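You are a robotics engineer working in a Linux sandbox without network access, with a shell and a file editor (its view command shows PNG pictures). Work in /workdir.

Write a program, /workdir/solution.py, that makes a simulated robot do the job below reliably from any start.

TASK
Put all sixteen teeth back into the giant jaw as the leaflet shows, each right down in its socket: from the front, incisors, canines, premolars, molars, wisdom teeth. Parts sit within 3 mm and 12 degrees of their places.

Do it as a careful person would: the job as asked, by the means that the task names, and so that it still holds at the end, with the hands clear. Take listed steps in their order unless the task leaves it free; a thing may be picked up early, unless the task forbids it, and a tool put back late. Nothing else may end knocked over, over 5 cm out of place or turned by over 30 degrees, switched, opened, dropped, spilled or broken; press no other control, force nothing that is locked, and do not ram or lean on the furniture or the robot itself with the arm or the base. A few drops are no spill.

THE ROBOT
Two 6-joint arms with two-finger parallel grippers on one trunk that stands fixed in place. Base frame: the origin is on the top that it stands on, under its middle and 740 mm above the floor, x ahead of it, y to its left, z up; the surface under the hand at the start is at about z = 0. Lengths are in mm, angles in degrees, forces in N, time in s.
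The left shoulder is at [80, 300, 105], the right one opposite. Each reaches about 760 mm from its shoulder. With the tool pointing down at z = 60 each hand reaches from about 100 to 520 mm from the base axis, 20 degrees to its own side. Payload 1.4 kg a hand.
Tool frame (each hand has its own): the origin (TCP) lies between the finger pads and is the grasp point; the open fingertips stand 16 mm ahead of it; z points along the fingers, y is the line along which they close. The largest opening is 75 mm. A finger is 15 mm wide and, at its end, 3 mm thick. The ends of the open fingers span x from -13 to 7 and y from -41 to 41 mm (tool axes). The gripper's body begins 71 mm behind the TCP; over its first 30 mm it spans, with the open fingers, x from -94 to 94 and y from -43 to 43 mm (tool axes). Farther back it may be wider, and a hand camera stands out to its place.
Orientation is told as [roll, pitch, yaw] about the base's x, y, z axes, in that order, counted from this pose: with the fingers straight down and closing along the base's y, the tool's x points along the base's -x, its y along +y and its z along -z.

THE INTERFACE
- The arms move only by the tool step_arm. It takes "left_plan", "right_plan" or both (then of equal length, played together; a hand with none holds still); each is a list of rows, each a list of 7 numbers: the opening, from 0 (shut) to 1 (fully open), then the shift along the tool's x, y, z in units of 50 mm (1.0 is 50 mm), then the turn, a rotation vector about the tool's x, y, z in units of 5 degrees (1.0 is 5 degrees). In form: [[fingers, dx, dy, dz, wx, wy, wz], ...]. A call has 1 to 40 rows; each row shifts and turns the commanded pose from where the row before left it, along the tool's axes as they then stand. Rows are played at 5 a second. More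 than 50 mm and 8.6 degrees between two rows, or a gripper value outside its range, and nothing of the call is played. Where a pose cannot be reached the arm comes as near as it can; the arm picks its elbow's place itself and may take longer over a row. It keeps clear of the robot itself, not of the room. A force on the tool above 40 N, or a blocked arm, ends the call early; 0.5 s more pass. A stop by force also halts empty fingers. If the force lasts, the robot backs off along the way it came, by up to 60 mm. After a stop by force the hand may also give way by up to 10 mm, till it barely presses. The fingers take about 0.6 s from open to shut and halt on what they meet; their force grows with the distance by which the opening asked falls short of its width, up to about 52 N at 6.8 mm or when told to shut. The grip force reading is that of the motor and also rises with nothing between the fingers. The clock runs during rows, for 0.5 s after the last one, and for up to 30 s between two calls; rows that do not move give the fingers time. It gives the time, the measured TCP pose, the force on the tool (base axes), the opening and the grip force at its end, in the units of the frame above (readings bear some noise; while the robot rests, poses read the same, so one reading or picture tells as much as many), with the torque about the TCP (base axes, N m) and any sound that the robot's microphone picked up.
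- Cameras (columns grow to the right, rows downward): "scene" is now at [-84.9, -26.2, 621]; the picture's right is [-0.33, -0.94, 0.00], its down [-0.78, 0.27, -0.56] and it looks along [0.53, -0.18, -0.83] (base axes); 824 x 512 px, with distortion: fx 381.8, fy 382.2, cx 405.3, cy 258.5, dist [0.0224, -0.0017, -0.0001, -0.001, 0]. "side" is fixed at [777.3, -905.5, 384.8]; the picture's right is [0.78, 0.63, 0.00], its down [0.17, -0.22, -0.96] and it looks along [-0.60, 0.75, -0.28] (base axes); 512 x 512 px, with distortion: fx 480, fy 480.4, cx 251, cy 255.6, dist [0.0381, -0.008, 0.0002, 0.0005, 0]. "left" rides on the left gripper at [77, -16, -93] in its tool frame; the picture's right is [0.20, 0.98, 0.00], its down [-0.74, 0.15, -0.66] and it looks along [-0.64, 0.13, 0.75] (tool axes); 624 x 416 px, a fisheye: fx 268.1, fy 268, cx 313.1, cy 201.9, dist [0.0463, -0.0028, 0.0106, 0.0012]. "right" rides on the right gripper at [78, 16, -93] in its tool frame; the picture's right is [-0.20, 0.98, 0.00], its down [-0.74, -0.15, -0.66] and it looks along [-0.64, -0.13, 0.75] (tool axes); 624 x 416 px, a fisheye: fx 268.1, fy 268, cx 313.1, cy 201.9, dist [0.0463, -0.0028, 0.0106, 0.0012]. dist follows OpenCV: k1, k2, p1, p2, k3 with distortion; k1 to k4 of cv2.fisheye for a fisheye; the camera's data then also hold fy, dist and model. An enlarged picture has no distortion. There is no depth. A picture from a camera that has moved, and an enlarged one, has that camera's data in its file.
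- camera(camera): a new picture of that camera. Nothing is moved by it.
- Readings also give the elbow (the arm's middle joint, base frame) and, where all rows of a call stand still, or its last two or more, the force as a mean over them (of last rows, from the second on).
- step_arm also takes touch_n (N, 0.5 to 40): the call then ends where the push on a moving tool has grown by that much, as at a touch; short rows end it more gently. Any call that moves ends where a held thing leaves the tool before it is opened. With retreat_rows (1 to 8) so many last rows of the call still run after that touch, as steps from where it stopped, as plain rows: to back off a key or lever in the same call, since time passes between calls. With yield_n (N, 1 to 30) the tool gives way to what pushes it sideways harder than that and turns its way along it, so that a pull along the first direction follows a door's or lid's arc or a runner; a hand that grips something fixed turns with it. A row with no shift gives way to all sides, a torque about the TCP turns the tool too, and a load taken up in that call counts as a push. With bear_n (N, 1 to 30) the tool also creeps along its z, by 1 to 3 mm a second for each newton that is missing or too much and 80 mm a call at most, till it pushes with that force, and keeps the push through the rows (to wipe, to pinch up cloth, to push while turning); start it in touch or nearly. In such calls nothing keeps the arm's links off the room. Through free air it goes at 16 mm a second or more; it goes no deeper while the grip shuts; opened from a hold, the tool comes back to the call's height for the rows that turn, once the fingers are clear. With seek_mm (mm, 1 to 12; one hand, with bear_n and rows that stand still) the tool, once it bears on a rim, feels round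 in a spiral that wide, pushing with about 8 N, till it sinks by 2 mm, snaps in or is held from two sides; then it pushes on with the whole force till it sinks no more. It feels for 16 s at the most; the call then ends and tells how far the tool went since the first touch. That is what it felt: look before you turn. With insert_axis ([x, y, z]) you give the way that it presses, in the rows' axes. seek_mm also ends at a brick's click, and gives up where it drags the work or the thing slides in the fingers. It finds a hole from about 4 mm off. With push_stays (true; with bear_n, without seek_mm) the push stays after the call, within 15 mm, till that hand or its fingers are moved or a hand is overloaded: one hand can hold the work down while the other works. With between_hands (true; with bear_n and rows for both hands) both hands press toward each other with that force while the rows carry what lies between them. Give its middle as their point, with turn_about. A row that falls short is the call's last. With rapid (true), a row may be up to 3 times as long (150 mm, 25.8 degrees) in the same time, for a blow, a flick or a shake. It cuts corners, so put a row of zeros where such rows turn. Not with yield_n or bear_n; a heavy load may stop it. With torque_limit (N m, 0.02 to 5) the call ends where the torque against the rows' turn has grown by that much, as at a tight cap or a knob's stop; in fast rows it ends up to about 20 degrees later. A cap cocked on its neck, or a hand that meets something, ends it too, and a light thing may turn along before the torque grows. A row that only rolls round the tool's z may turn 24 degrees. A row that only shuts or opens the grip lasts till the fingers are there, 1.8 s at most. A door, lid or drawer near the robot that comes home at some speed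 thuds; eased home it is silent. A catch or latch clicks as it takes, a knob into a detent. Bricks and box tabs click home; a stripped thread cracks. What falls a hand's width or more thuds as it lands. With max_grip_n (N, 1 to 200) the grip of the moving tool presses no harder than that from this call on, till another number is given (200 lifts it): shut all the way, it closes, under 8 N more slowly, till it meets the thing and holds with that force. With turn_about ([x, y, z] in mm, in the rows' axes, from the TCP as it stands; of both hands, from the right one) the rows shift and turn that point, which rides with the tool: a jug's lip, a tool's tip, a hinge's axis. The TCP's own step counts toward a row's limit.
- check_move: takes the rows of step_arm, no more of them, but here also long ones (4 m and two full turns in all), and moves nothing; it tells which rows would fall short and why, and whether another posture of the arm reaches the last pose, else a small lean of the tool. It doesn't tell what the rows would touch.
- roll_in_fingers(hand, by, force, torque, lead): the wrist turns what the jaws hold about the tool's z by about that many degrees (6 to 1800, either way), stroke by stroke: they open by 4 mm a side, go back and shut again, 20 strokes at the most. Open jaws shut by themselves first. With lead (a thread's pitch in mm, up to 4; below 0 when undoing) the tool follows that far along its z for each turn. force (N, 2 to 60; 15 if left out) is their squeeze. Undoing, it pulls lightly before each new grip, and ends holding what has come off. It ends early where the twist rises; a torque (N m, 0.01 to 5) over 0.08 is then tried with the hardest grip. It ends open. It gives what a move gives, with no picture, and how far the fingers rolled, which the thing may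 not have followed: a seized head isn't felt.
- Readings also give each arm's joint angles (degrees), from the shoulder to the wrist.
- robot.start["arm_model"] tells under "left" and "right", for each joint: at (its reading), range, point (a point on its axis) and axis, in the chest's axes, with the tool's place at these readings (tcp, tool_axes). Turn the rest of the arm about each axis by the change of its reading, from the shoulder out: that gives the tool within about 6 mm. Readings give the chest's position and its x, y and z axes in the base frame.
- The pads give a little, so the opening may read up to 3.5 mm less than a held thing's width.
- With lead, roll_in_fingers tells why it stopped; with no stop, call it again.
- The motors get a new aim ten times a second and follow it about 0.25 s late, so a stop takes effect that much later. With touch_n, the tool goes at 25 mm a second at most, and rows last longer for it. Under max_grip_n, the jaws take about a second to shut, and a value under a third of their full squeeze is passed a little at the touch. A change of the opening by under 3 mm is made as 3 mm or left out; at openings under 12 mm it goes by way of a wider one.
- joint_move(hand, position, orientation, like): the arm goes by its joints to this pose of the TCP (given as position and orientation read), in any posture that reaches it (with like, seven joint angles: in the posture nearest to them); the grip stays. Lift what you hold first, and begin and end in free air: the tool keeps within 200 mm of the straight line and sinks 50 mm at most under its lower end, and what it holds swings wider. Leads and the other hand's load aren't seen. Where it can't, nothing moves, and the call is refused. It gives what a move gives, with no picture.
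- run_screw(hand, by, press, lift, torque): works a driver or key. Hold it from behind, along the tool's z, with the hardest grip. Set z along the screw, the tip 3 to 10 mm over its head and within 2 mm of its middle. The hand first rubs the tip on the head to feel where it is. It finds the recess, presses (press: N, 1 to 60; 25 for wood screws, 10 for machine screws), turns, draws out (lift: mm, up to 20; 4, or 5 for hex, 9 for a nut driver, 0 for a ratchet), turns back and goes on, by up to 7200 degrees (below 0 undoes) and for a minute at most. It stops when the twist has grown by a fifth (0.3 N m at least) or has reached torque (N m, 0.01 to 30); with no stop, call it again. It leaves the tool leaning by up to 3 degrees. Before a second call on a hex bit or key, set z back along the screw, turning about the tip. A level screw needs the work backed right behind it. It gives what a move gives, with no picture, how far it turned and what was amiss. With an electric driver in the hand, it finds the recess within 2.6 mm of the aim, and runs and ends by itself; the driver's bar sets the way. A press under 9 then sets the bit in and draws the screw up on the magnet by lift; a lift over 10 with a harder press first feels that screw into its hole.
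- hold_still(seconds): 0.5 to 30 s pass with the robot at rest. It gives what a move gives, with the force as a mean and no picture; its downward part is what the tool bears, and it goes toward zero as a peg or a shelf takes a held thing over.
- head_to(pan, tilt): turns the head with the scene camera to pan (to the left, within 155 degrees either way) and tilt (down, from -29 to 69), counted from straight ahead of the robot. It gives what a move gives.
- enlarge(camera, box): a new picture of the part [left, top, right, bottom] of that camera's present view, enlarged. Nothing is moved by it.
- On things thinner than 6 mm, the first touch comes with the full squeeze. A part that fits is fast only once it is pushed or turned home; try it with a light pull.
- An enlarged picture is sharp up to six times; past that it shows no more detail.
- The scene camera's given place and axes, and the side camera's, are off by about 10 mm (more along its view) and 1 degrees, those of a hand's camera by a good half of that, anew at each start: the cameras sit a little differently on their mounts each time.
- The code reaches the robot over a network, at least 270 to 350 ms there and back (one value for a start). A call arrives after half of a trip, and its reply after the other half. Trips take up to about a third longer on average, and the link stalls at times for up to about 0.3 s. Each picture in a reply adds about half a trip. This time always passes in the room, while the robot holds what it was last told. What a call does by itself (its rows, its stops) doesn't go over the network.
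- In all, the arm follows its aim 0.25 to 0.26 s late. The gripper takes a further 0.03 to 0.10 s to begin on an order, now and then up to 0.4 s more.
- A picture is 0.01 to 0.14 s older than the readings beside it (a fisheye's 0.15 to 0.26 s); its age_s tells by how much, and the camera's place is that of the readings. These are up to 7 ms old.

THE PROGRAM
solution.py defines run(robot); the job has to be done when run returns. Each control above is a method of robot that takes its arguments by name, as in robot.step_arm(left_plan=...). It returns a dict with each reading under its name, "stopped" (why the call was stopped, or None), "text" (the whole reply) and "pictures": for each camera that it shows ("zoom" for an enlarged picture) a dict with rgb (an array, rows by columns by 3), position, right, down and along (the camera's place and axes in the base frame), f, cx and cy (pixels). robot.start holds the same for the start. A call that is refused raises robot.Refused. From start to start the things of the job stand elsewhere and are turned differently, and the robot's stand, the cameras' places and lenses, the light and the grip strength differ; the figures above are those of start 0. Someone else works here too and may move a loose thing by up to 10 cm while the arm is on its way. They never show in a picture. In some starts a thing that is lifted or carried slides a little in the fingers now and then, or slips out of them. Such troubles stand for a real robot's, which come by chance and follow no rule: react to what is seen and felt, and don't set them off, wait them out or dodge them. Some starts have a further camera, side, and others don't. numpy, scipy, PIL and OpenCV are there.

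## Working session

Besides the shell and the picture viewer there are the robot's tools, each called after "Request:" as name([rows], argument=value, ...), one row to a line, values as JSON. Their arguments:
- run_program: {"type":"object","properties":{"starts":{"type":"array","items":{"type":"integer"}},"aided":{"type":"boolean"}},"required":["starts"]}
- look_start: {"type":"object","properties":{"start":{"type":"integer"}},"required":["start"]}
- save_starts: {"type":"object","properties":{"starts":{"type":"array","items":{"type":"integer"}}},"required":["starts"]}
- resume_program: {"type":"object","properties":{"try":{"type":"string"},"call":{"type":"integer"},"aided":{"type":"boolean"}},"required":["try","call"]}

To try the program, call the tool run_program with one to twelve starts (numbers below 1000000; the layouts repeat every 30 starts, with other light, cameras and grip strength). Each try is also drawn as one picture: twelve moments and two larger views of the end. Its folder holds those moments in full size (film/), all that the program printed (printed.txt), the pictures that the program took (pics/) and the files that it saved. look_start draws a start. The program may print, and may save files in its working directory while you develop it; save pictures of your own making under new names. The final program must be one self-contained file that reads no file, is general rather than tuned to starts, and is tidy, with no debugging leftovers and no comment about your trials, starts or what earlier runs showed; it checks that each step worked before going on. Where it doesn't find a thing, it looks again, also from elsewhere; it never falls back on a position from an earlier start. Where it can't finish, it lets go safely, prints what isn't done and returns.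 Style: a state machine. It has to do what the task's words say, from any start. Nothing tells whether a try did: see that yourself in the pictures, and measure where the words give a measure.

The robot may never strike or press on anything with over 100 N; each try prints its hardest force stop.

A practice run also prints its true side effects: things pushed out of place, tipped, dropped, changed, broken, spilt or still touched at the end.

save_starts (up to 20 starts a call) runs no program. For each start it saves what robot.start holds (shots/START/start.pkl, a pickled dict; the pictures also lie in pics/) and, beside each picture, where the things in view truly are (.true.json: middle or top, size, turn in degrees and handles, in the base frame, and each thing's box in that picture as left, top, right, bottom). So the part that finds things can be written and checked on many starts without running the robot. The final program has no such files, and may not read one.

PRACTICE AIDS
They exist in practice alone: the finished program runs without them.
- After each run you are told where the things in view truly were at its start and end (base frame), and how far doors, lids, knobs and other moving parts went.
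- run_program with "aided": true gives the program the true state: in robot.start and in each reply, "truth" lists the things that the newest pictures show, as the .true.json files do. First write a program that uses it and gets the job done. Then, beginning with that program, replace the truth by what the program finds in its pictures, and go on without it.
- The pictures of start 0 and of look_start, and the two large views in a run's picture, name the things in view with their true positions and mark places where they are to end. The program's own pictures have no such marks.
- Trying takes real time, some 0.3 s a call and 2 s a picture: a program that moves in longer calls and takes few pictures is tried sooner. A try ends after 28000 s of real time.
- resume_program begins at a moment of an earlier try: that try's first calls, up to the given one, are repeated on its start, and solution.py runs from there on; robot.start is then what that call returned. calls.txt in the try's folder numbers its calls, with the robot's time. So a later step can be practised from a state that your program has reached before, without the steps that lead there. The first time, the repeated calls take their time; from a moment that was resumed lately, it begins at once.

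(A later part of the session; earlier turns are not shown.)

```bash
cd /workdir/dev; cat src/d_things.py src/g_plan.py
```

```text
# ------------------------------------------------------------------------------------------ things


def in_base(thing):
    return thing.holder.pose @ thing.pose


class Tooth:
    """A tooth, with its pose counted from a holder. It is in a site, or loose on or near the holder."""

    def __init__(self, kind):
        self.kind = kind
        self.holder = self.pose = self.site = None

    def lift(self):
        if self.site:
            self.site.tooth = self.site = None
        elif self.holder and self in self.holder.loose:
            self.holder.loose.remove(self)

    def put(self, site, pose):
        self.lift()
        self.holder, self.pose, self.site, site.tooth = site.holder, pose, site, self

    def leave_loose(self, holder, pose):
        self.lift()
        self.holder, self.pose = holder, pose
        holder.loose.append(self)

    def standing(self):
        return self.site is not None and tilt(self.pose) < 8

    def seated(self):
        return self.site is not None and self.site.done()

    def parts(self, view):
        parts = [Part(self.kind.root, 'root', 0.15), Part(self.kind.crown, 'shaded crown', 0.15)]
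        return parts if inverse(view)[2, 3] > 0 else parts[::-1]

    def slabs(self):
        rings = self.kind.rings
        pieces = [np.vstack(pair) for pair in zip(rings, rings[1:])] + ([] if self.site else [self.kind.root])
        return [apply(self.pose, piece) for piece in pieces]


class Site:
    """A socket of the jaw or a hole of a rack."""

    def __init__(self, holder, pose, kind):
        self.holder, self.pose, self.kind = holder, pose, kind
        self.tooth = None

    def suits(self, kind):
        """Whether a tooth of this kind stands upright here."""
        play = np.subtract(self.kind.hole, kind.hole)
        return play.min() >= 0 and play.max() < 2.4

    def done(self):
        """Whether this is a socket with the right tooth right down in it."""
        if not isinstance(self.holder, Jaw) or not self.tooth or self.tooth.kind is not self.kind:
            return False
        shift, turn = apart(self.pose, self.tooth.pose)
        return shift < 2.2 and turn < 9

    def seats(self, kind, grip):
        """The poses at which a tooth so gripped may be let go, each with a cost.

        A tooth that is held from the side may go in aslant, since it rights itself as it slides down.
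        """
        if tilt(grip) > 148:
            return [(0.0, self.pose)]
        middle, towards_hand = placed(z=-ROOT / 2), np.cross(UP, grip[:3, 2])
        return [(slant / 12 + 3 * isinstance(self.holder, Jaw), self.pose @ placed(yaw=flip) @ middle
                 @ twist(np.r_[0, 0, 0, towards_hand / np.linalg.norm(towards_hand) * slant * DEG]) @ inverse(middle))
                for slant in (0, 9, 18) for flip in (0, 180)]


class Bed:
    """A place on the bare table for a tooth to lie in, so that it can be gripped anew."""

    LYING = 82

    def __init__(self, holder, spot, yaw):
        self.holder, self.spot = holder, placed(*spot, yaw)
        self.pose = self.spot @ placed(z=11, pitch=self.LYING)

    def seats(self, kind, grip):
        """The tooth lies as flat as the hand's lean allows."""
        lean, turn = 180 - tilt(grip), np.arctan2(grip[1, 2], grip[0, 2]) / DEG
        pose = self.spot @ placed(pitch=np.clip(self.LYING, lean - 30, lean + 30)) @ placed(yaw=-turn)
        return [(0.0, raised(pose, self.spot[2, 3] - apply(pose, kind.points)[:, 2].min()))]


class Holder:
    """The jaw or a rack. Its estimated pose is kept up to date by the Estimator."""

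    HEIGHT = TOP = PLAY = 0.0

    def __init__(self, pose):
        self.pose = self.surveyed = pose
        self.sites, self.loose = [], []

    def teeth(self):
        return [site.tooth for site in self.sites if site.tooth] + self.loose

    def free_sites(self):
        return [site for site in self.sites if site.kind and not site.tooth]

    def body(self):
        return []

    def parts(self, view, without=None):
        """All that a camera should see of it, from back to front."""
        eye = inverse(view)[:3, 3]
        parts = self.body() + [Part(apply(site.pose, ring(self.TOP, *np.add(site.kind.hole, self.PLAY), 4.2)), 'hole', 0.15)
                               for site in self.free_sites()]
        for tooth in sorted(self.teeth(), key=lambda tooth: -np.linalg.norm((tooth.pose[:3, 3] - eye)[:2])):
            sure = tooth.site and tooth is not without
            parts += moved(tooth.pose, [Part(tooth.kind.crown, 'crown', 0.3)] if sure else covers(tooth.parts(view @ tooth.pose)))
        return parts


class Jaw(Holder):
    HEIGHT = GUM_HEIGHT

    def __init__(self, pose):
        super().__init__(pose)
        self.sites = [Site(self, placed(x, side * y, 0, -90 - side * turn), kind)
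                      for kind, x, y, turn in ARCH for side in (-1, 1)]

    def gum(self):
        return [apply(site.pose, box(*((-half, half) for half in site.kind.size / 2 + 8), [0])) for site in self.sites]

    def slabs(self):
        """The jaw, and behind it the space that is left to the leaflet, as a slope made of steps."""
        return [*self.gum(), PLATE, TONGUE,
                *(box((102 + 0.36 * z, 400), (-420, 520), [z + 9.5 - GUM_HEIGHT]) for z in range(0, 300, 8))]


class Rack(Holder):
    HEIGHT, TOP, PLAY = RACK_HEIGHT, -0.4, 0.47

    def __init__(self, pose):
        super().__init__(pose)
        self.sites = [Site(self, placed(x, y, 0, -90), None) for x, y in RACK_HOLES]

    def slabs(self):
        return [box(*((-half, half) for half in RACK_HALF), [0])]

    def body(self):
        return [Part(box(*((-half, half) for half in RACK_HALF), (-RACK_HEIGHT - 0.5, self.TOP)), 'rack', 0.4)]


def nearest(holders, point):
    return min(holders, key=lambda holder: np.linalg.norm(holder.pose[:2, 3] - point[:2]))


class Relief:
    """How high things stand at each square millimetre round the holders, in each one's own frame."""

    HALF = 550

    def __init__(self, holders, without=None):
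        self.maps = {}
        for holder in holders:
            slabs = [slab - 1.5 * UP for slab in holder.slabs()]
            slabs += [slab for tooth in holder.teeth() if tooth is not without for slab in tooth.slabs()]
            self.maps[holder] = np.full((2 * self.HALF + 1,) * 2, -np.inf, np.float32)
            for points in sorted(slabs, key=lambda points: points[:, 2].max()):
                hull = cv2.convexHull(np.round(points[:, :2] + self.HALF).astype(np.int32))
                cv2.fillConvexPoly(self.maps[holder], hull, float(points[:, 2].max()))

    def gaps(self, points):
        """The points' heights over what lies under them, the table included."""
        floor = nearest(self.maps, points[points[:, 2].argmin()])
        gaps = apply(inverse(floor.pose), points)[:, 2] + floor.HEIGHT
        for holder, heights in self.maps.items():
            local = apply(inverse(holder.pose), points)
            cells = np.clip(np.round(local[:, :2]).astype(int) + self.HALF, 0, 2 * self.HALF)
            gaps = np.minimum(gaps, local[:, 2] - heights[cells[:, 1], cells[:, 0]])
        return gaps

    def gap(self, points):
        return self.gaps(points).min()


# ---------------------------------------------------------------------------------------- planning

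TIP_GAP = 2.0
SPARE_OPENING = 16.0
RELEASE_OPENING = 9.0
LONGEST_DROP = 8.0
NO_WAY = 30.0

# One carry: the arm, the tool's pose in the tooth's frame, the fingers' opening round the tooth,
# the site or bed that the tooth goes to, and its pose there.
Hop = namedtuple('Hop', 'arm grip opening site seat')


def standing_grips(kind):
    """Grips across the crown, with the fingertips just over its foot: cost, pose and opening."""
    for turn, lean in itertools.product((0, 180), (-10, -15, -5, 0, -20, -25)):
        grip = placed(yaw=turn, pitch=lean) @ DOWNWARD
        pad = apply(grip, [0, 0, 12])
        lowest = apply(grip, box(FINGER[0][1:3], [0], [FINGER[0][0]]))[:, 2].min()
        grip = placed(-pad[0], -pad[1], TIP_GAP - lowest) @ grip
        yield 1 + ((lean + 10) / 16) ** 2, grip, grip_width(kind, grip) + SPARE_OPENING


def loose_grips(kind, pose):
    """Grips on the crown or the root of a tooth at any pose, closing about level: cost, pose and opening."""
    level = np.arctan2(pose[2, 1], pose[2, 0]) / DEG
    for turn in level + np.arange(0, 360, 15):
        ahead, across, along = (pose @ placed(yaw=turn))[2, :3]
        if abs(across) > 0.3:
            continue
        for pinch, lean in itertools.product((kind.waist, -9), (0, -15, 15, -30, 28, 35)):
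            grip = placed(z=pinch, yaw=turn, pitch=np.arctan2(ahead, along) / DEG + lean) @ DOWNWARD @ placed(z=-10.5)
            if pinch > 0 or not len(between_fingers(grip, kind.crown)):
                width = grip_width(kind, grip)
                cost = 1 + abs(lean) / 70 + 4 * abs(across) + (0.1 * (width - kind.size.min()) if pinch > 0 else 1.5)
                yield cost, grip, width + SPARE_OPENING
                yield cost + 1.2, grip, width + SPARE_OPENING / 2.5


def resting_pose(place):
    """Where a tooth rests, in the base frame; a standing one counts as quite upright."""
    if isinstance(place, Tooth) and place.standing():
        return place.holder.pose @ placed(*place.pose[:2, 3], max(place.pose[2, 3], 0), heading(place.pose))
    return in_base(place)


class Planner:
    """Finds the cheapest chain of carries from where a tooth is to its socket.

    The chain runs down three stages: a bed on the table, where a fallen tooth is laid handily; a
    hole of a rack, where it stands for another hand or grip; and the socket. Most teeth need only
    the last.
    """

    def __init__(self, estimator, arms, tooth, socket, shunned=()):
        self.estimator, self.arms, self.kind = estimator, arms, tooth.kind
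        self.relief = Relief(estimator.holders, tooth)
        holes = [site for holder in estimator.holders if holder is not socket.holder
                 for site in holder.free_sites() if site.suits(tooth.kind)]
        holes.sort(key=lambda site: apart(in_base(site), in_base(socket))[0])
        self.stages = [[site for site in stage if site not in shunned] for stage in ([socket], holes, self.beds())]
        self.ends, self.onward = {}, {}

    def beds(self):
        for point in box((190, 150), (0, 70, -70, 140, -140), [0]):
            holder = nearest(self.estimator.holders, point)
            spot = np.r_[apply(inverse(holder.pose), point)[:2], -holder.HEIGHT]
            if self.relief.gap(apply(holder.pose, spot + box(range(-40, 41, 8), range(-40, 41, 8), [5]))) > 0:
                yield from (Bed(holder, spot, yaw) for yaw in range(0, 360, 45))

    def strain(self, arm, tool, opening, drop=0.0):
        """How awkward a pose of the hand is: without end where it hits something or is out of reach."""
        if np.linalg.norm(tool[:2, 3] - arm.chain.points[0, :2]) > 600 or abs(arm.chain.roll(tool)) > 150 or tilt(tool) < 125:
            return np.inf
        hand = apply(tool, hand_points(opening))
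        short = max(0.5 - self.relief.gap(hand), 0)
        if short > drop or min(np.linalg.norm((hand - other.chain.points[0])[:, :2], axis=1).min() for other in self.arms) < 70:
            return np.inf
        reading = self.estimator.reading(arm, tool)
        room = min(arm.chain.room(reading), arm.chain.room(raised(reading, ROOT + 8)))
        return 0.15 * max(10 - room, 0) + 0.15 * short if room > (3 if drop else 4) else np.inf

    def release_strain(self, arm, grip, site, seat):
        return self.strain(arm, site.holder.pose @ seat @ grip, grip_width(self.kind, grip) + RELEASE_OPENING, LONGEST_DROP)

    def remainder(self, site, stage):
        """The cost of the carries that follow one to this place."""
        if site not in self.onward:
            self.onward[site] = self.route(site, stage)[0] + (stage == 1 and site.kind is not self.kind) if stage else 0.0
        return self.onward[site]

    def end(self, arm, grip, stages):
        """The best place in the first so many stages for a tooth so gripped: cost, place and pose."""
        key = arm, grip.round(1).tobytes(), stages
        if key not in self.ends:
            best = np.inf, None, None
            for stage, sites in enumerate(self.stages[:stages]):
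                for site in sites:
                    for cost, seat in site.seats(self.kind, grip):
                        if cost + self.onward.get(site, 1.2 * stage) < best[0] - 0.1:
                            cost += self.release_strain(arm, grip, site, seat)
                            if cost + stage < best[0] and cost + self.remainder(site, stage) < best[0]:
                                best = cost + self.remainder(site, stage), site, seat
            self.ends[key] = best
        return self.ends[key]

    def route(self, place, stages):
        """The cost of the cheapest way from a place through the first so many stages, and its first hop."""
        pose, best = resting_pose(place), (NO_WAY, None)
        standing = isinstance(place, Site) or isinstance(place, Tooth) and place.standing()
        grips = standing_grips(self.kind) if standing else loose_grips(self.kind, place.pose)
        for (cost, grip, opening), arm in itertools.product(sorted(grips, key=lambda grip: grip[0]), self.arms):
            cost += 0.1 * self.arms.index(arm)
            if cost + 2 * (stages > 2) < best[0] and (stages > 2 or self.end(arm, grip, stages)[0] + cost < best[0]):
                cost += self.strain(arm, pose @ grip, opening)
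                more, site, seat = self.end(arm, grip, stages) if cost < best[0] else (np.inf, None, None)
                if cost + more < best[0]:
                    best = cost + more, Hop(arm, grip, opening, site, seat)
        return best

    def first_hop(self, tooth):
        best = self.route(tooth, 2)
        return best if best[1] or tooth.standing() else self.route(tooth, 3)
```

```bash
cd /workdir/dev; cat src/a_geometry.py src/b_shapes.py src/c_vision.py
```

```text
"""Puts the sixteen teeth from their racks back into the giant jaw, in the leaflet's order.

The head camera finds the jaw, the racks and the kind of each tooth. The hand cameras then match
the outlines of known shapes to the picture, which tells where a hand truly is, how a tooth lies in
the fingers and whether it sits right down. Lengths are in mm; poses are 4 x 4 matrices.
"""
import itertools
from collections import Counter, namedtuple

import cv2
import numpy as np
from scipy.spatial.transform import Rotation

# ---------------------------------------------------------------------------------------- geometry

DEG = np.pi / 180
UP = np.array([0.0, 0.0, 1.0])


def frame(rotation, position):
    pose = np.eye(4)
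    pose[:3, :3], pose[:3, 3] = rotation, position
    return pose


def spin(vector):
    return cv2.Rodrigues(np.asarray(vector, float))[0]


def unspin(rotation):
    return Rotation.from_matrix(rotation).as_rotvec()


def twist(vector):
    """The pose made of a shift (mm) and a rotation vector (rad)."""
    return frame(spin(vector[3:]), vector[:3])


def untwist(pose):
    return np.r_[pose[:3, 3], unspin(pose[:3, :3])]


def placed(x=0.0, y=0.0, z=0.0, yaw=0.0, pitch=0.0):
    return frame(spin([0, 0, yaw * DEG]) @ spin([0, pitch * DEG, 0]), [x, y, z])


def inverse(pose):
    return frame(pose[:3, :3].T, -pose[:3, :3].T @ pose[:3, 3])


def apply(pose, points):
    return np.asarray(points, float) @ pose[:3, :3].T + pose[:3, 3]


def raised(pose, height):
    return placed(z=height) @ pose


def heading(pose):
    """The turn about the vertical, in degrees, judged by the pose's y axis."""
    return np.arctan2(-pose[0, 1], pose[1, 1]) / DEG


def tilt(pose):
    return np.arccos(np.clip(pose[2, 2], -1, 1)) / DEG


def apart(first, second):
    """The distance (mm) and the angle (degrees) between two poses."""
    change = untwist(inverse(first) @ second)
    return np.linalg.norm(change[:3]), np.linalg.norm(change[3:]) / DEG


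def spread(shift, turn):
    """A pose's covariance from its standard deviations in mm and degrees."""
    return np.diag(np.r_[np.ones(3) * shift, np.ones(3) * turn * DEG] ** 2)


def carried(covariance, pose):
    """The covariance of a frame that stands at this pose in an uncertain frame."""
    back = inverse(pose)
    turn, lever = back[:3, :3], np.cross(np.eye(3), back[:3, 3])
    change = np.block([[turn, lever @ turn], [np.zeros((3, 3)), turn]])
    return change @ covariance @ change.T


def jacobian(function, at, step=1e-5):
    base = function(at)
    return np.array([function(at + step * unit) - base for unit in np.eye(len(at))]).T / step


DOWNWARD = placed(pitch=180)


# ------------------------------------------------------------------------------------------ shapes

# A convex piece of a thing: its corner points, how its edge shows in a picture (None: it only
# hides what lies behind it) and how far, in mm, it may be from where the model has it.
Part = namedtuple('Part', 'points look slack')


def ring(z, a, b, power, count=32):
    """A rounded rectangle with the half sizes a and b at the height z."""
    angle = np.arange(count) * 2 * np.pi / count
    cos, sin = np.cos(angle), np.sin(angle)
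    radius = (np.abs(cos) ** power + np.abs(sin) ** power) ** (-1 / power)
    return np.c_[a * cos * radius, b * sin * radius, np.full(count, float(z))]


def box(xs, ys, zs):
    return np.array(list(itertools.product(xs, ys, zs)), float)


ROOT = 26.0
CROWN_LEVELS = np.array([0, .1, .25, .42, .6, .75, .9, 1])
ROOT_LEVELS = np.array([0, -9, -16, -22, -25, -ROOT])


class Kind:
    """A kind of tooth. Its origin is the foot of the crown; x runs along the arch, z up."""

    def __init__(self, name, height, crown_x, crown_y, crown_power, root_x, root_y, root_power, hole):
        self.name, self.height, self.hole = name, height, hole
        self.size = 2 * np.array([max(crown_x), max(crown_y)])
        self.waist = height * CROWN_LEVELS[np.argmax(crown_y)]
        powers = np.interp(CROWN_LEVELS, [0, .6, 1], crown_power)
        self.rings = [ring(*row) for row in zip(height * CROWN_LEVELS, crown_x, crown_y, powers)]
        self.crown = np.vstack(self.rings)
        powers = np.interp(ROOT_LEVELS, [-ROOT, -9], root_power)
        self.root = np.vstack([ring(*row) for row in zip(ROOT_LEVELS, root_x, root_y, powers)])
        self.points = np.vstack([self.crown, self.root])


INCISOR = Kind('incisor', 28, [7.2, 7.5, 7.8, 8.1, 8.3, 8.55, 8.4, 6.6], [7.9, 8.5, 8.55, 7.65, 5.5, 4.1, 2.2, .3],
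               [2.95, 3.1, 2.8], [4.6, 4.6, 3.7, 2.5, 1.8, 1], [5.55, 5.65, 4.55, 3.1, 2.1, 1.15], [2.3, 4.2],
               (5.1, 6.1))
CANINE = Kind('canine', 33, [8.55, 9.25, 9.8, 10.15, 9.6, 7.8, 3.15, .4], [10.1, 10.95, 11.1, 10.2, 7.9, 5.35, 2.15, .5],
              [2.5, 2.5, 1.9], [5.55, 5.6, 4.45, 3, 2.1, 1.05], [7.65, 7.65, 6.15, 4.25, 2.85, 1.7], [2.3, 4.2],
              (6.3, 8.1))
PREMOLAR = Kind('premolar', 24, [9.1, 9.85, 10.4, 10.55, 10.25, 8.2, 3.55, .3],
                [10.55, 11.35, 11.9, 12.05, 11.7, 11, 9.55, 5.9], [2.5, 2.45, 2.6],
                [6.55, 6.5, 5.2, 3.6, 2.55, 1.75], [8.2, 8.2, 6.6, 4.55, 3.3, 1.9], [2.3, 4.2], (7, 8.7))
MOLAR = Kind('molar', 22, [14.4, 15.55, 16.25, 16.45, 16.05, 14.15, 10.85, 6.3],
             [13.2, 14.25, 14.85, 15, 14.35, 12.7, 10.2, 6.65], [2.95, 3.15, 7.4],
             [12.1, 11.85, 10.65, 9.1, 8.1, 7.5], [10.1, 10.25, 8.6, 6, 4.25, 2.55], [4.7, 4.7], (12.45, 10.8))
WISDOM = Kind('wisdom tooth', 20, [12.2, 13.15, 13.75, 14, 13.5, 12, 8.95, 5.4],
              [11.85, 12.8, 13.35, 13.5, 13, 11.35, 9.05, 6.3], [2.95, 3.05, 8.7],
              [9.85, 9.75, 7.65, 5.1, 3.6, 2.3], [8.8, 8.85, 7.1, 4.9, 3.25, 1.65], [2.3, 4.2], (10.25, 9.25))
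KINDS = (INCISOR, CANINE, PREMOLAR, MOLAR, WISDOM)

# One half of the arch from the front: kind, place and turn of each socket. The jaw's origin is in
# the middle of the arch at the height of the gum, with x towards the throat.
ARCH = ((INCISOR, -77.8, 9.8, 7), (INCISOR, -72.5, 28.7, 24), (CANINE, -60.2, 45.5, 47),
        (PREMOLAR, -41.3, 58.9, 62), (PREMOLAR, -19.8, 68.9, 68), (MOLAR, 8.35, 78.6, 73),
        (MOLAR, 43.0, 87.5, 78), (WISDOM, 75.7, 93.4, 82))
GUM_HEIGHT = 47.0
PLATE = np.array([(x, side * y, -35) for x, y in ((-106, 55), (-10, 116), (118, 123)) for side in (-1, 1)], float)
TONGUE = ring(-17, 63, 46, 2.3) + [42, 0, 0]

# A rack's origin is in the middle of its top, with y along its long side.
RACK_HEIGHT = 33.4
RACK_HALF = (65.9, 112.0)
RACK_HOLES = tuple(itertools.product((-33, 33), (-84, -28, 28, 84)))

# Sections of a finger in the tool's frame: z, the span in x, and the span in y from the pad outwards.
FINGER = ((16, -4.1, 6.6, 0.3, 2.95), (-11.3, -29.5, 6.7, 1.07, 7.9), (-62, -95, 6.7, 8, 29.2))
CAMERA_HOUSING = ((62, -94), (75, -86), (88, -78), (100, -89), (110, -101))
FULL_OPENING = 75.0


def finger_back(z):
    """Where, in x, the slanting edge of a finger is."""
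    return np.maximum(-5 - 1.15 * (FINGER[0][0] - z), -94)


def finger_pieces(opening, side):
    sections = [box((x0, x1), (side * (opening / 2 + y0), side * (opening / 2 + y1)), [z])
                for z, x0, x1, y0, y1 in FINGER]
    return [np.vstack(pair) for pair in zip(sections, sections[1:])]


def hand_points(opening):
    """Points all over the side of the gripper that may touch something, in the tool's frame."""
    points = [box(np.linspace(-94, 16, 14), np.linspace(-43, 43, 12), (-71, -101))]
    points += [box([x], np.linspace(-32, 32, 9), [z]) for x, z in CAMERA_HOUSING]
    for z in np.r_[16:-12:-3, -14:-70:-6]:
        thickness = np.interp(-z, [-section[0] for section in FINGER], [section[4] for section in FINGER])
        back = finger_back(z)
        across = opening / 2 + np.linspace(0, thickness, 3)
        points.append(box(np.linspace(back, 7, int((7 - back) / 4) + 2), np.r_[across, -across], [z]))
    return np.vstack(points)


def between_fingers(grip, points):
    """Those points of a thing that fingers at this pose would close on."""
    x, _, z = apply(inverse(grip), points).T
    return points[(z < FINGER[0][0]) & (x < 7) & (x > finger_back(z))]


def grip_width(kind, grip):
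    across = between_fingers(grip, kind.points) @ grip[:3, 1]
    return np.ptp(across) if len(across) else 0.0


def moved(pose, parts):
    return [part._replace(points=apply(pose, part.points)) for part in parts]


def covers(parts):
    return [part._replace(look=None) for part in parts]


# ------------------------------------------------------------------------------------------ vision

CHANNELS = {
    'white': lambda red, green, blue: np.minimum(np.minimum(red, green), blue),
    'plain': lambda red, green, blue: -np.maximum(red - np.maximum(green, blue), blue - red).clip(0),
    'tan': lambda red, green, blue: 1.5 * (np.minimum(red, green) - blue),
    'blue': lambda red, green, blue: 1.5 * (blue - red),
    'dark': lambda red, green, blue: -(red + green + blue) / 3,
}
# For each look, the channels that are higher inside the outline than outside, each with how much an
# edge the other way round counts. The first one serves for the coarse search.
LOOKS = {
    'crown': (('white', 0.0), ('plain', 0.0)),
    'shaded crown': (('white', 0.8), ('plain', 0.0)),
    'root': (('tan', 0.0),),
    'hole': (('dark', 0.3),),
    'rack': (('blue', 0.5),),
    'finger': (('dark', 0.3),),
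}
CLEAR_EDGE = 0.08

Outline = namedtuple('Outline', 'points pixels normals part')
Match = namedtuple('Match', 'pose covariance support seen found')


def sample(image, pixels):
    pixels = np.asarray(pixels, np.float32)
    return cv2.remap(image, pixels[..., 0], pixels[..., 1], cv2.INTER_LINEAR, borderMode=cv2.BORDER_CONSTANT)


def in_front(points, nearest=25.0):
    """The corners of what lies before the camera of a convex piece."""
    ahead = points[:, 2] > nearest
    front, back = points[ahead], points[~ahead]
    if len(front) * len(back) > 64:
        return front
    share = (front[:, None, 2:] - nearest) / (front[:, None, 2:] - back[:, 2:])
    return np.vstack([front, (front[:, None] + share * (back - front[:, None])).reshape(-1, 3)])


class Picture:
    """An enlarged, hence undistorted, picture."""

    def __init__(self, data):
        self.rgb = cv2.GaussianBlur(data['rgb'].astype(np.float32), (0, 0), 0.8)
        self.shape = self.rgb.shape[:2]
        self.focal, self.centre = data['f'], np.array([data['cx'], data['cy']]) - 0.5
        axes = np.array([data['right'], data['down'], data['along']], float).T
        self.pose = frame(Rotation.from_matrix(axes).as_matrix(), data['position'])
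        self.light = cv2.GaussianBlur(self.rgb.mean(axis=2), (0, 0), 4) + 15
        self.channels = {name: channel(*cv2.split(self.rgb)) for name, channel in CHANNELS.items()}

    def project(self, points):
        return self.focal * points[..., :2] / np.maximum(points[..., 2:], 1) + self.centre

    def on_plane(self, pixels, height, camera):
        flat = (np.asarray(pixels, float) - self.centre) / self.focal
        rays = np.concatenate([flat, np.ones_like(flat[..., :1])], axis=-1) @ camera[:3, :3].T
        return camera[:3, 3] + rays * (height - camera[2, 3]) / np.minimum(rays[..., 2:], -1e-3)

    def motion(self, pose, points):
        """How the points' pixels move with each of the six freedoms of the thing at this pose."""
        seen = apply(pose, points)
        local = np.concatenate([np.broadcast_to(np.eye(3), (len(points), 3, 3)),
                                np.cross(np.eye(3), points[:, None])], axis=1) @ pose[:3, :3].T
        depth = seen[:, None, 2:]
        return self.focal * (local[..., :2] - seen[:, None, :2] * local[..., 2:] / depth) / depth

    def paint(self, pose, parts):
        """The number of the part that shows at each pixel; the parts are listed from back to front."""
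        labels, hulls = np.full(self.shape, -1, np.int16), {}
        for number, part in enumerate(parts):
            points = in_front(apply(pose, part.points))
            if len(points) > 2:
                points = points[cv2.convexHull(self.project(points).astype(np.float32), returnPoints=False)[:, 0]]
                cv2.fillConvexPoly(labels, np.round(self.project(points) * 8).astype(np.int32), number, shift=3)
                hulls[number] = points
        return labels, hulls

    def trace(self, pose, parts, spacing=4.0):
        """Points along the parts' outlines, as far as these should show."""
        labels, hulls = self.paint(pose, parts)
        pieces = [(np.zeros((0, 3)), np.zeros((0, 2)), np.zeros(0, int))]
        for number, corners in hulls.items():
            if parts[number].look:
                following = np.roll(corners, -1, axis=0)
                sides = self.project(following) - self.project(corners)
                lengths = np.linalg.norm(sides, axis=1) + 1e-9
                ends = np.cumsum(lengths)
                along = np.arange(spacing / 2, ends[-1], spacing)
                side = np.searchsorted(ends, along)
                rest = ((ends[side] - along) / lengths[side])[:, None]
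                first, second = rest / corners[side, 2:], (1 - rest) / following[side, 2:]
                points = (first * corners[side] + second * following[side]) / (first + second)
                normals = sides[side, ::-1] * [1, -1] / lengths[side, None]
                pieces.append((points, normals, np.full(len(side), number)))
        points, normals, part = (np.concatenate(column) for column in zip(*pieces))
        pixels = self.project(points)
        keep = ((pixels > 6) & (pixels < np.array(self.shape[::-1]) - 7)).all(axis=1)
        points, pixels, normals, part = points[keep], pixels[keep], normals[keep], part[keep]
        inner, outer = (labels[tuple(np.round(pixels + step * normals).astype(int).T[::-1])] for step in (-2.5, 4))
        looks = np.array([str(part.look) for part in parts] + [''])
        keep = (inner == part) & (outer < part) & (looks[outer] != looks[part]) & (looks[outer] != 'None')
        return Outline(apply(inverse(pose), points[keep]), pixels[keep], normals[keep], part[keep])

    def edges(self, outline, parts, reach):
        """For each outline point: the way along its normal to the best edge, and how clear that is."""
        steps = np.arange(-reach - 2, reach + 2.01, 0.5)
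        across = outline.normals[:, None, ::-1] * [1, -1]
        lines = outline.pixels[:, None] + steps[:, None] * outline.normals[:, None]
        lines = np.clip(lines, 1, np.array(self.shape[::-1]) - 2)
        slopes = np.zeros((len(lines), len(steps) - 4))
        looks = np.array([str(part.look) for part in parts])[outline.part]
        for look in set(looks):
            mine = looks == look
            for name, reverse in LOOKS[look]:
                profile = sum(sample(self.channels[name], lines[mine] + k * across[mine]) for k in (-1, 0, 1)) / 3
                slope = profile[:, :-4] - profile[:, 4:]
                slopes[mine] = np.hypot(slopes[mine], np.maximum(slope, -reverse * slope))
        slopes /= sample(self.light, outline.pixels[:, None])
        before, peak, after = slopes[:, :-2], slopes[:, 1:-1], slopes[:, 2:]
        steps, rows = steps[3:-3], np.arange(len(lines))
        merit = np.where((peak >= before) & (peak > after), np.sqrt(peak), 0) * np.exp(-0.7 * (steps / reach) ** 2)
        best = merit.argmax(axis=1)
        before, peak, after = before[rows, best], peak[rows, best], after[rows, best]
        offsets = steps[best] + 0.25 * (before - after) / np.minimum(before - 2 * peak + after, -1e-9)
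        clear = np.clip(1.25 * peak / CLEAR_EDGE - 0.25, 0, 1) * (merit[rows, best] > 0)
        return np.where(clear > 0, offsets, 0), clear

    def whiteness(self, pose, points, cover):
        """How much of the area of a convex piece is neither coloured nor dark."""
        mine = self.paint(np.eye(4), [Part(apply(pose, points), None, 0), *cover])[0] == 0
        mine = cv2.erode(mine.astype(np.uint8), np.ones((7, 7))) > 0
        light = self.light[mine]
        white = (-self.channels['plain'][mine] < 0.25 * light) & (light > 0.4 * np.median(self.light))
        return white.sum() / max(white.size, 1)

    def flow(self, name, blur):
        """The way in which a channel falls, at half size and at most of unit length."""
        channel = cv2.GaussianBlur(cv2.pyrDown(self.channels[name]), (0, 0), blur / 2)
        slope = -np.dstack(np.gradient(channel)[::-1]) * blur / cv2.pyrDown(self.light)[..., None]
        return slope / np.sqrt((slope ** 2).sum(axis=2, keepdims=True) + CLEAR_EDGE ** 2)


def guess_poses(picture, pose, covariance, parts, cover, count=4):
    """A coarse search: the few changes of the pose that lay the outlines best onto the picture's edges."""
    outline = picture.trace(pose, parts, spacing=9)
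    if len(outline.part) < 8:
        return []
    motion = picture.motion(pose, outline.points)
    root = np.linalg.cholesky(covariance)
    along = np.einsum('nij,nj->ni', motion, outline.normals) @ root
    gains, ways = np.linalg.eigh(along.T @ along / len(along))
    gains, ways = np.sqrt(np.maximum(gains, 1e-9)), root @ ways
    if gains[-1] < 1.5:
        return []
    free = (picture.paint(np.eye(4), cover)[0] < 0)[::2, ::2, None]
    looks = np.array([str(part.look) for part in parts])[outline.part]
    random = np.random.default_rng(0)
    seeds, scatter, draws = np.zeros((1, 6)), np.full(6, 1.25), 8000
    for blur in np.geomspace(np.clip(gains[-1] / 5, 2, 8), 2, 4):
        tried = np.repeat(seeds, draws // len(seeds), axis=0)
        tried = np.vstack([seeds, tried + random.standard_normal(tried.shape) * scatter])
        score = -0.002 * len(looks) * (tried ** 2).sum(axis=1)
        for look in set(looks):
            mine, (name, reverse) = looks == look, LOOKS[look][0]
            shifts = (tried @ ways.T) @ motion[mine].transpose(1, 0, 2).reshape(6, -1)
            flow = sample(picture.flow(name, blur) * free, (outline.pixels[mine] + shifts.reshape(len(tried), -1, 2)) / 2)
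            agreement = np.einsum('tnk,nk->tn', flow, outline.normals[mine].astype(np.float32))
            score += (np.maximum(agreement, -reverse * agreement) ** 2).sum(axis=1)
        seeds = []
        while len(seeds) < (3 * count if draws > 3000 else count) and score.max() > -np.inf:
            seeds.append(tried[score.argmax()])
            score[np.linalg.norm((tried - seeds[-1]) * gains, axis=1) < 1.5 * blur] = -np.inf
        seeds, scatter, draws = np.array(seeds), np.minimum(0.6, 0.5 * blur / gains), 3000
    return list(seeds @ ways.T)


def refine(picture, pose, covariance, model, cover, change, reaches=(7, 5, 3, 2, 2)):
    """Draws the model's outlines onto the nearest edges, weighed against the expected pose."""
    prior = information = np.linalg.inv(covariance)
    for reach in reaches:
        now = pose @ twist(change)
        parts = model(now)
        outline = picture.trace(now, parts + moved(inverse(now), cover))
        if len(outline.part) < 8:
            return Match(pose, covariance, 0.0, np.zeros(len(parts)), np.zeros(len(parts)))
        offsets, clear = picture.edges(outline, parts, reach)
        slopes = np.einsum('nij,nj->ni', picture.motion(now, outline.points), outline.normals)
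        seen = np.bincount(outline.part, minlength=len(parts))
        slack = np.array([part.slack for part in parts])[outline.part]
        slack = np.hypot(slack * picture.focal / apply(now, outline.points)[:, 2], 0.3)
        trust = clear / slack ** 2 * np.minimum(6 / seen[outline.part], 0.25)
        width, step = np.maximum(reach / 2.5, 1.5 * slack), np.zeros(6)
        for _ in range(4):
            weights = trust / (1 + ((offsets - slopes @ step) / width) ** 2)
            information = prior + slopes.T @ (slopes * weights[:, None])
            step = np.linalg.solve(information, slopes.T @ (weights * offsets) - prior @ change)
        change = untwist(twist(change) @ twist(step))
    agreeing = clear * np.exp(-0.5 * ((offsets - slopes @ step) / width) ** 2)
    return Match(pose @ twist(change), np.linalg.inv(information), agreeing.mean(), seen,
                 np.bincount(outline.part, agreeing, len(parts)))


def match(picture, pose, covariance, model, cover=()):
    """Finds a thing near its expected pose in the camera's frame.

    model(pose) lists the thing's parts from back to front; cover lists, in the camera's frame,
    what stands before it.
    """
    cover = covers(cover)
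    changes = [np.zeros(6)] + guess_poses(picture, pose, covariance, model(pose), cover)
    prior = np.linalg.inv(covariance)

    def merit(found):
        change = untwist(inverse(pose) @ found.pose)
        return found.found.sum() / (found.seen.sum() + 20) - 0.002 * change @ prior @ change

    return max((refine(picture, pose, covariance, model, cover, change) for change in changes), key=merit)
```

```bash
cd /workdir/dev; cat src/e_arm.py src/f_survey.py
```

```text
# -------------------------------------------------------------------------------------------- arms

ELBOW, LEAST_BEND = 2, 18 * DEG
LARGEST_OFFSET = np.r_[9, 9, 12, np.full(3, 2 * DEG)]


class Chain:
    """The joints of an arm; angles are in rad."""

    def __init__(self, model, chest):
        self.used = [i for i, axis in enumerate(model['axis']) if np.any(axis)]
        self.rest = np.array(model['at'])[self.used] * DEG
        self.low, self.high = np.array(model['range'])[self.used].T * DEG
        self.low[ELBOW] = LEAST_BEND
        self.points = apply(chest, model['point'])[self.used]
        self.axes = np.array(model['axis'])[self.used] @ chest[:3, :3].T
        self.axes /= np.linalg.norm(self.axes, axis=1, keepdims=True)
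        self.tool = chest @ frame(Rotation.from_matrix(np.array(model['tool_axes']).T).as_matrix(), model['tcp'])

    def links(self, angles):
        poses = [np.eye(4)]
        for axis, point, angle in zip(self.axes, self.points, angles - self.rest):
            turn = spin(axis * angle)
            poses.append(poses[-1] @ frame(turn, point - turn @ point))
        return np.array(poses)

    def forward(self, angles):
        return self.links(angles)[-1] @ self.tool

    def bearing(self, position):
        way = position - self.points[0]
        return np.arctan2(way[1], way[0]) / DEG

    def roll(self, pose):
        """How far, in degrees, the wrist is rolled from the arm's own direction."""
        return (self.bearing(pose[:3, 3]) - heading(pose) + 180) % 360 - 180

    def solve(self, goal, margin=0.0, lever=200):
        """The joint angles that come nearest to a pose within the ranges less a margin, and whether they reach it."""
        low, high = self.low + margin * DEG, self.high - margin * DEG
        sense = np.sign(self.axes[0, 2]) * DEG
        angles = np.clip([sense * self.bearing(goal[:3, 3]), 0.4, 1.5, 1.1, np.pi / 2, sense * self.roll(goal)], low, high)
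        scale = np.array([1, 1, 1, lever, lever, lever])
        for _ in range(30):
            links = self.links(angles)
            pose = links[-1] @ self.tool
            error = np.r_[goal[:3, 3] - pose[:3, 3], unspin(goal[:3, :3] @ pose[:3, :3].T)]
            axes = np.einsum('nij,nj->ni', links[:-1, :3, :3], self.axes)
            points = np.einsum('nij,nj->ni', links[:-1, :3, :3], self.points) + links[:-1, :3, 3]
            slopes, free = np.hstack([np.cross(axes, pose[:3, 3] - points), axes]) * scale, np.ones((6, 1))
            for _ in range(2):
                step = np.linalg.solve((slopes * free) @ (slopes * free).T + 9 * np.eye(6), slopes * free @ (scale * error))
                free[((angles <= low) & (step < 0)) | ((angles >= high) & (step > 0))] = 0
            angles = np.clip(angles + step * min(1, 0.4 / (np.abs(step).max() + 1e-9)), low, high)
            if np.abs(step).max() < 1e-3:
                break
        return angles, np.linalg.norm(error[:3]) < 1 and np.linalg.norm(error[3:]) < 0.3 * DEG

    def room(self, pose):
        """How many degrees the tightest joint has left at this pose."""
        angles, reached = self.solve(pose, margin=-5)
        return np.minimum(angles - self.low, self.high - angles).min() / DEG if reached else -5

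    def within_reach(self, pose):
        """The pose, with the hand tipped or rolled as far as the joints need it."""
        angles, reached = self.solve(pose, margin=2.5, lever=30)
        return pose if reached else self.forward(angles)

    def between(self, start, goal, share):
        """A pose on the straight way; the hand swings round by the side on which the wrist can follow."""
        first, last = (placed(yaw=-heading(pose))[:3, :3] @ pose[:3, :3] for pose in (start, goal))
        position = start[:3, 3] + share * (goal[:3, 3] - start[:3, 3])
        yaw = self.bearing(position) - self.roll(start) - share * (self.roll(goal) - self.roll(start))
        return frame(placed(yaw=yaw)[:3, :3] @ first @ spin(share * unspin(first.T @ last)), position)

    def line(self, start, goal, stride):
        shift, turn = apart(start, goal)
        turn = max(turn, abs(self.roll(goal) - self.roll(start)))
        count = int(max(shift / stride, turn / 6.5)) + 1
        return [self.between(start, goal, (k + 1) / count) for k in range(count)]


class Arm:
    """Moves one arm. All its poses are as the motors read them, not as they truly are."""

    def __init__(self, robot, name):
        self.robot, self.name = robot, name
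        start = robot.start
        self.chain = Chain(start['arm_model'][name], frame(np.array(start['chest axes']).T, start['chest position']))
        self.read(start)
        self.aim, self.aim_known, self.opening = self.pose, True, FULL_OPENING
        self.travelled = 0.0
        self.told_mount = self.mount = None

    def read(self, reply):
        turn = Rotation.from_euler('xyz', reply[self.name + '_orientation'], degrees=True).as_matrix()
        self.pose = frame(turn, reply[self.name + '_position']) @ DOWNWARD
        self.joints = reply[self.name + '_joint angles']
        self.angles = np.array(self.joints)[self.chain.used] * DEG
        self.width = reply[self.name + '_grip_width']

    def send(self, control, **arguments):
        """Makes one call that moves the arm; tells why it ended early, if it did."""
        before, reply = self.pose, control(**arguments)
        self.read(reply)
        self.travelled += np.dot(apart(before, self.pose), (1, 2.5))
        stopped = reply['stopped'] or next((key for key in reply if key.startswith(self.name + ' hand out of reach')), None)
        if stopped:
            self.aim, self.aim_known = self.pose, False
        return stopped

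    def play(self, aims, **options):
        """Sends the arm through the aims, a row for each."""
        rows = []
        for aim in aims:
            step = untwist(inverse(self.aim) @ aim)
            count = int(max(np.linalg.norm(step[:3]) / 45, np.linalg.norm(step[3:]) / DEG / 8)) + 1
            for left in range(count, 0, -1):
                step = untwist(inverse(self.aim) @ aim) / left
                rows.append([self.opening / FULL_OPENING, *(step[:3] / 50).tolist(), *(step[3:] / DEG / 5).tolist()])
                self.aim = self.aim @ twist(step)
        for first in range(0, len(rows), 40):
            stopped = self.send(self.robot.step_arm, **{self.name + '_plan': rows[first:first + 40]}, **options)
            if stopped:
                return stopped
        return None

    def jump(self, goal):
        """Goes to the goal by the joints; this also ends any doubt about the commanded pose."""
        orientation = Rotation.from_matrix((goal @ DOWNWARD)[:3, :3]).as_euler('xyz', degrees=True)
        self.aim, self.aim_known = goal, True
        try:
            return self.send(self.robot.joint_move, hand=self.name, position=goal[:3, 3].tolist(),
                             orientation=orientation.tolist(), like=list(self.joints))
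        except self.robot.Refused as refusal:
            self.aim, self.aim_known = self.pose, False
            return str(refusal)

    def path(self, *goals, stride=28):
        """Aims on straight lines through the goals, all within reach."""
        return [self.chain.within_reach(aim) for start, goal in zip((self.aim,) + goals, goals)
                for aim in self.chain.line(start, goal, stride)]

    def move(self, *goals, stride=28, **options):
        aims = self.path(*goals, stride=stride)
        return self.play(aims + aims[-1:], **options)

    def glide(self, goal, reach=9.0, tolerance=0.9, tries=3, **options):
        """Goes straight to the goal in short calls, each making up for the soft joints' error so far."""
        offset = np.r_[self.aim[:3, 3] - self.pose[:3, 3], unspin(self.aim[:3, :3] @ self.pose[:3, :3].T)]
        for point in self.chain.line(self.pose, goal, reach)[:-1] + [goal] * (tries + 1):
            offset = np.clip(offset, -LARGEST_OFFSET, LARGEST_OFFSET)
            stopped = self.move(frame(spin(offset[3:]) @ point[:3, :3], point[:3, 3] + offset[:3]), stride=4, **options)
            if stopped:
                return stopped
            error = np.r_[point[:3, 3] - self.pose[:3, 3], unspin(point[:3, :3] @ self.pose[:3, :3].T)]
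            offset += error * [0.8, 0.8, 0.7, 0.5, 0.5, 0.5]
            if point is goal and np.linalg.norm(error[:3]) < tolerance:
                break
        return None

    def ease(self):
        """Takes back most of any push, so that the hand does not spring when it lets go."""
        lag = self.pose[:3, 3] - self.aim[:3, 3]
        if np.linalg.norm(lag) > 5.5:
            self.move(frame(self.aim[:3, :3], self.pose[:3, 3] - lag * 3 / np.linalg.norm(lag)), stride=4)

    def set_fingers(self, opening, rows=3, **options):
        self.opening = float(np.clip(opening, 0, FULL_OPENING))
        return self.play([self.aim] * rows, **options)

    def look(self, view):
        """A picture from the hand's camera; its place also renews the arm's reading."""
        picture = Picture(self.robot.enlarge(camera=self.name, box=list(view))['pictures']['zoom'])
        if self.told_mount is None:
            self.told_mount = inverse(self.pose) @ picture.pose
        self.pose = picture.pose @ inverse(self.told_mount)
        return picture

    def fingers(self):
        """The fingers' pieces in the tool's frame: those behind a held tooth, and those before it."""
        behind, before = [], []
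        for side in (-1, 1):
            pieces = [Part(points, 'finger', 0.15) for points in finger_pieces(self.width, side)]
            (before if side * (self.told_mount if self.mount is None else self.mount)[1, 3] > self.width / 2
             else behind).extend(pieces)
        return behind, before


class Estimator:
    """A Kalman filter for the errors of the arms' readings and of the holders' surveyed poses.

    An arm's errors are an offset of each joint, an offset of the tool, and a passing one that
    fades as the arm moves on.
    """

    ARM = np.r_[np.full(6, 2 * DEG), np.full(3, 2.0), np.full(3, 1.2 * DEG)]
    PASSING = np.r_[np.full(3, 1.0), np.full(3, 0.3 * DEG)]
    HOLDER = np.r_[5, 5, 1.0, 0.3 * DEG, 0.3 * DEG, 1.2 * DEG]
    SHARED_SHIFT = 14.0

    def __init__(self, arms, holders):
        self.holders, self.slots, deviations = holders, {}, []
        for owner in [*arms, *holders]:
            mine = np.r_[self.ARM, self.PASSING] if owner in arms else self.HOLDER
            self.slots[owner] = len(deviations) + np.arange(len(mine))
            deviations.extend(mine)
        self.state, self.covariance = np.zeros(len(deviations)), np.diag(np.square(deviations))
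        for axis in (0, 1):
            shared = [self.slots[holder][axis] for holder in holders]
            self.covariance[np.ix_(shared, shared)] += self.SHARED_SHIFT ** 2

    def true_pose(self, arm, pose, angles, state=None):
        errors = (self.state if state is None else state)[self.slots[arm]]
        bend = arm.chain.forward(angles + errors[:6]) @ inverse(arm.chain.forward(angles))
        return bend @ pose @ twist(errors[6:12] + errors[12:])

    def tool(self, arm):
        return self.true_pose(arm, arm.pose, arm.angles)

    def reading(self, arm, goal):
        """What the arm will read when its tool is truly at the goal."""
        pose = goal
        for _ in range(3):
            pose = pose @ inverse(self.true_pose(arm, pose, arm.chain.solve(pose)[0])) @ goal
        return pose

    def holder_pose(self, holder, state):
        if holder not in self.slots:
            return holder.pose
        errors = state[self.slots[holder]]
        return frame(spin(errors[3:]) @ holder.surveyed[:3, :3], holder.surveyed[:3, 3] + errors[:3])

    def view(self, arm, holder, state):
        return inverse(self.true_pose(arm, arm.pose, arm.angles, state) @ arm.mount) @ self.holder_pose(holder, state)

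    def expect(self, arm, holder, doubt=0.0):
        """The holder's pose as the hand's camera should see it, its covariance, and its slopes."""
        passing, kept = self.slots[arm][12:], np.exp(-arm.travelled / 250 - 0.03)
        arm.travelled = 0.0
        self.state[passing] *= kept
        self.covariance[passing] *= kept
        self.covariance[:, passing] *= kept
        self.covariance[passing, passing] += (1 - kept ** 2 + doubt ** 2) * self.PASSING ** 2
        view = self.view(arm, holder, self.state)
        slopes = jacobian(lambda state: untwist(inverse(view) @ self.view(arm, holder, state)), self.state)
        return view, slopes @ self.covariance @ slopes.T, slopes

    def learn(self, arm, holder, expected, found):
        _, covariance, slopes = expected
        gain = self.covariance @ slopes.T @ np.linalg.inv(covariance)
        for _ in range(3):
            self.state = self.state + gain @ untwist(inverse(self.view(arm, holder, self.state)) @ found.pose)
        self.covariance = self.covariance - gain @ (covariance - found.covariance) @ gain.T
        for other in self.holders:
            other.pose = self.holder_pose(other, self.state)


# ------------------------------------------------------------------------------------------ survey

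WORK_AREA = np.array([[60, -680], [520, 420]])
MAP_CORNER, MAP_SIZE, MAP_CELL = np.array([40.0, -760.0]), (290, 640), 2.0


def plan_view(picture, height):
    """The picture laid onto a level plane, with its colour cast taken out."""
    cells = np.dstack(np.meshgrid(*map(np.arange, MAP_SIZE)))
    points = np.dstack([MAP_CORNER + MAP_CELL * cells, np.full(cells.shape[:2], height)])
    rgb = sample(picture.rgb, picture.project(apply(inverse(picture.pose), points)))
    return rgb / np.median(rgb[rgb.any(axis=2)], axis=0) + 0.05


def likely_places(mask, pieces, height, turns, count):
    """The poses at which a shape made of convex pieces covers the mask best."""
    places = []
    for yaw in turns:
        shape = np.zeros((181, 181), np.float32)
        for points in pieces:
            corners = apply(placed(yaw=yaw), points)[:, :2] / MAP_CELL + 90
            cv2.fillConvexPoly(shape, cv2.convexHull(np.round(corners).astype(np.int32)), 1.0)
        around = cv2.dilate(shape, np.ones((25, 25))) - cv2.dilate(shape, np.ones((7, 7)))
        score = cv2.filter2D(mask.astype(np.float32), -1, shape / shape.sum() - around / around.sum(),
                             borderType=cv2.BORDER_CONSTANT)
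        for _ in range(count):
            _, best, _, cell = cv2.minMaxLoc(score)
            places.append((best, placed(*(MAP_CORNER + MAP_CELL * np.array(cell)), height, yaw)))
            cv2.circle(score, cell, 50, -1.0, -1)
    chosen = []
    for best, pose in sorted(places, key=lambda place: -place[0]):
        if best > 0.25 and all(apart(pose, other)[0] > 130 for other in chosen):
            chosen.append(pose)
    return chosen[:count]


def jaw_places(picture):
    red, green, blue = np.moveaxis(plan_view(picture, GUM_HEIGHT - 10), 2, 0)
    return likely_places((red > 1.35 * green) & (red > 1.2 * blue) & (blue > 0.8 * green), Jaw(np.eye(4)).gum(), GUM_HEIGHT,
                         range(-180, 180, 6), 3)


def rack_places(picture):
    red, green, blue = np.moveaxis(plan_view(picture, RACK_HEIGHT / 2), 2, 0)
    return likely_places((blue > 1.3 * red) & (green > 1.1 * red), Rack(np.eye(4)).slabs(), RACK_HEIGHT,
                         range(-90, 90, 6), 4)


def view_box(picture, points):
    """The part of a picture to enlarge so that it shows these points."""
    pixels = picture.project(apply(inverse(picture.pose), points))
    size = np.array(picture.shape[::-1])
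    low = np.clip(pixels.min(axis=0), 0, size - 20)
    return np.r_[low, np.clip(pixels.max(axis=0), low + 20, size)].astype(int).tolist()


def fit_holder(picture, holder, guess, shift=8, turn=4):
    """Finds a holder in a picture of the head camera: the match, and the pose at its known height."""
    found = match(picture, inverse(picture.pose) @ guess, spread(shift, np.array([1.2, 1.2, turn])), holder.parts)
    middle = picture.on_plane(picture.project(found.pose[:3, 3]), holder.HEIGHT, picture.pose)
    return found, placed(*middle, heading(picture.pose @ found.pose))


def fit_crown(picture, view, kind, shift, turn, cover=()):
    crown = [Part(kind.crown, 'shaded crown', 0.15)]
    return match(picture, view, spread(shift, turn), lambda pose: crown, cover)


def survey_jaw(picture, guess):
    found, pose = fit_holder(picture, Jaw(guess), guess)
    return Jaw(pose) if found.support > 0.5 else None


def survey_rack(picture, guess):
    """The rack near this pose, with the kind of tooth in each hole, if there is one."""
    rack = Rack(guess)
    found, pose = fit_holder(picture, rack, guess)
    if found.support < 0.4:
        return None
    for shift in (2.5, 1.0):
        for site in rack.sites:
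            fits = [fit_crown(picture, found.pose @ site.pose, kind, shift, 1.0).support for kind in KINDS]
            site.kind = KINDS[np.argmax(fits)] if max(fits) > 0.5 else None
            site.tooth = None
            if site.kind:
                Tooth(site.kind).put(site, site.pose)
        found, pose = fit_holder(picture, rack, pose, 6, 1.5)
    rack.pose = rack.surveyed = pose
    return rack if len(rack.teeth()) > 1 else None


def root_patches(picture, camera, relief, cover=()):
    """The root-coloured patches of a picture, the largest first: each one's place in the base frame and its mask."""
    pale = np.ptp(picture.rgb, axis=2) < 0.3 * picture.light
    red, green, blue = cv2.split(picture.rgb / np.median(picture.rgb[pale], axis=0))
    tan = (np.minimum(red, green) - blue > 0.22 * green + 0.02) & (red > green) & (red < 1.5 * green)
    tan &= picture.paint(np.eye(4), cover)[0] < 0
    count, labels, sizes, middles = cv2.connectedComponentsWithStats(
        cv2.morphologyEx(tan.astype(np.uint8), cv2.MORPH_OPEN, np.ones((3, 3))))
    patches, heights = [], np.arange(90, 0, -1.0)
    for number in sorted(range(1, count), key=lambda number: -sizes[number, cv2.CC_STAT_AREA]):
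        ray = np.array([picture.on_plane(middles[number], height, camera) for height in heights])
        gaps = relief.gaps(ray)
        spot = ray[np.argmax(gaps < 8)]
        area = sizes[number, cv2.CC_STAT_AREA] * (np.linalg.norm(spot - camera[:3, 3]) / picture.focal) ** 2
        if gaps[0] > 8 and 30 < area < 1200 and np.all((WORK_AREA[0] < spot[:2]) & (spot[:2] < WORK_AREA[1])):
            patches.append((spot, labels == number))
    return patches


def fit_loose(picture, camera, tooth, spot, patch, cover=()):
    """Finds the pose of a tooth, in the camera's frame, from the patch that its root makes; and how well it fits."""
    def fit(view, shift, turn):
        middle = placed(z=-5)
        found = match(picture, view, carried(spread(shift, turn), inverse(middle)), tooth.parts, cover)
        parts = tooth.parts(found.pose)
        labels = picture.paint(np.eye(4), moved(found.pose, parts) + list(cover))[0]
        root = labels == [part.look for part in parts].index('root')
        overlap = 2 * (root & patch).sum() / (root.sum() + patch.sum())
        return found.support * overlap * min(1.0, found.seen.sum() / 25), found.pose

    attitudes = [(yaw, 80, roll) for yaw in range(0, 360, 45) for roll in (0, 90)]
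    attitudes += [(yaw, 30, yaw // 4) for yaw in range(0, 360, 60)] + [(yaw, 180, 0) for yaw in (0, 60, 120)]
    fits = [fit(inverse(camera) @ placed(*spot, yaw, slant) @ placed(z=ROOT / 2, yaw=roll), 4, 17) for yaw, slant, roll in attitudes]
    for rolls in ((0, 45, 90, 135), (0,)):
        fits.sort(key=lambda pair: -pair[0])
        fits = fits[:1] + [fit(view @ placed(yaw=roll), 2, np.array([6, 6, 15])) for _, view in fits[:2] for roll in rolls]
    return max(fits, key=lambda pair: pair[0])
```

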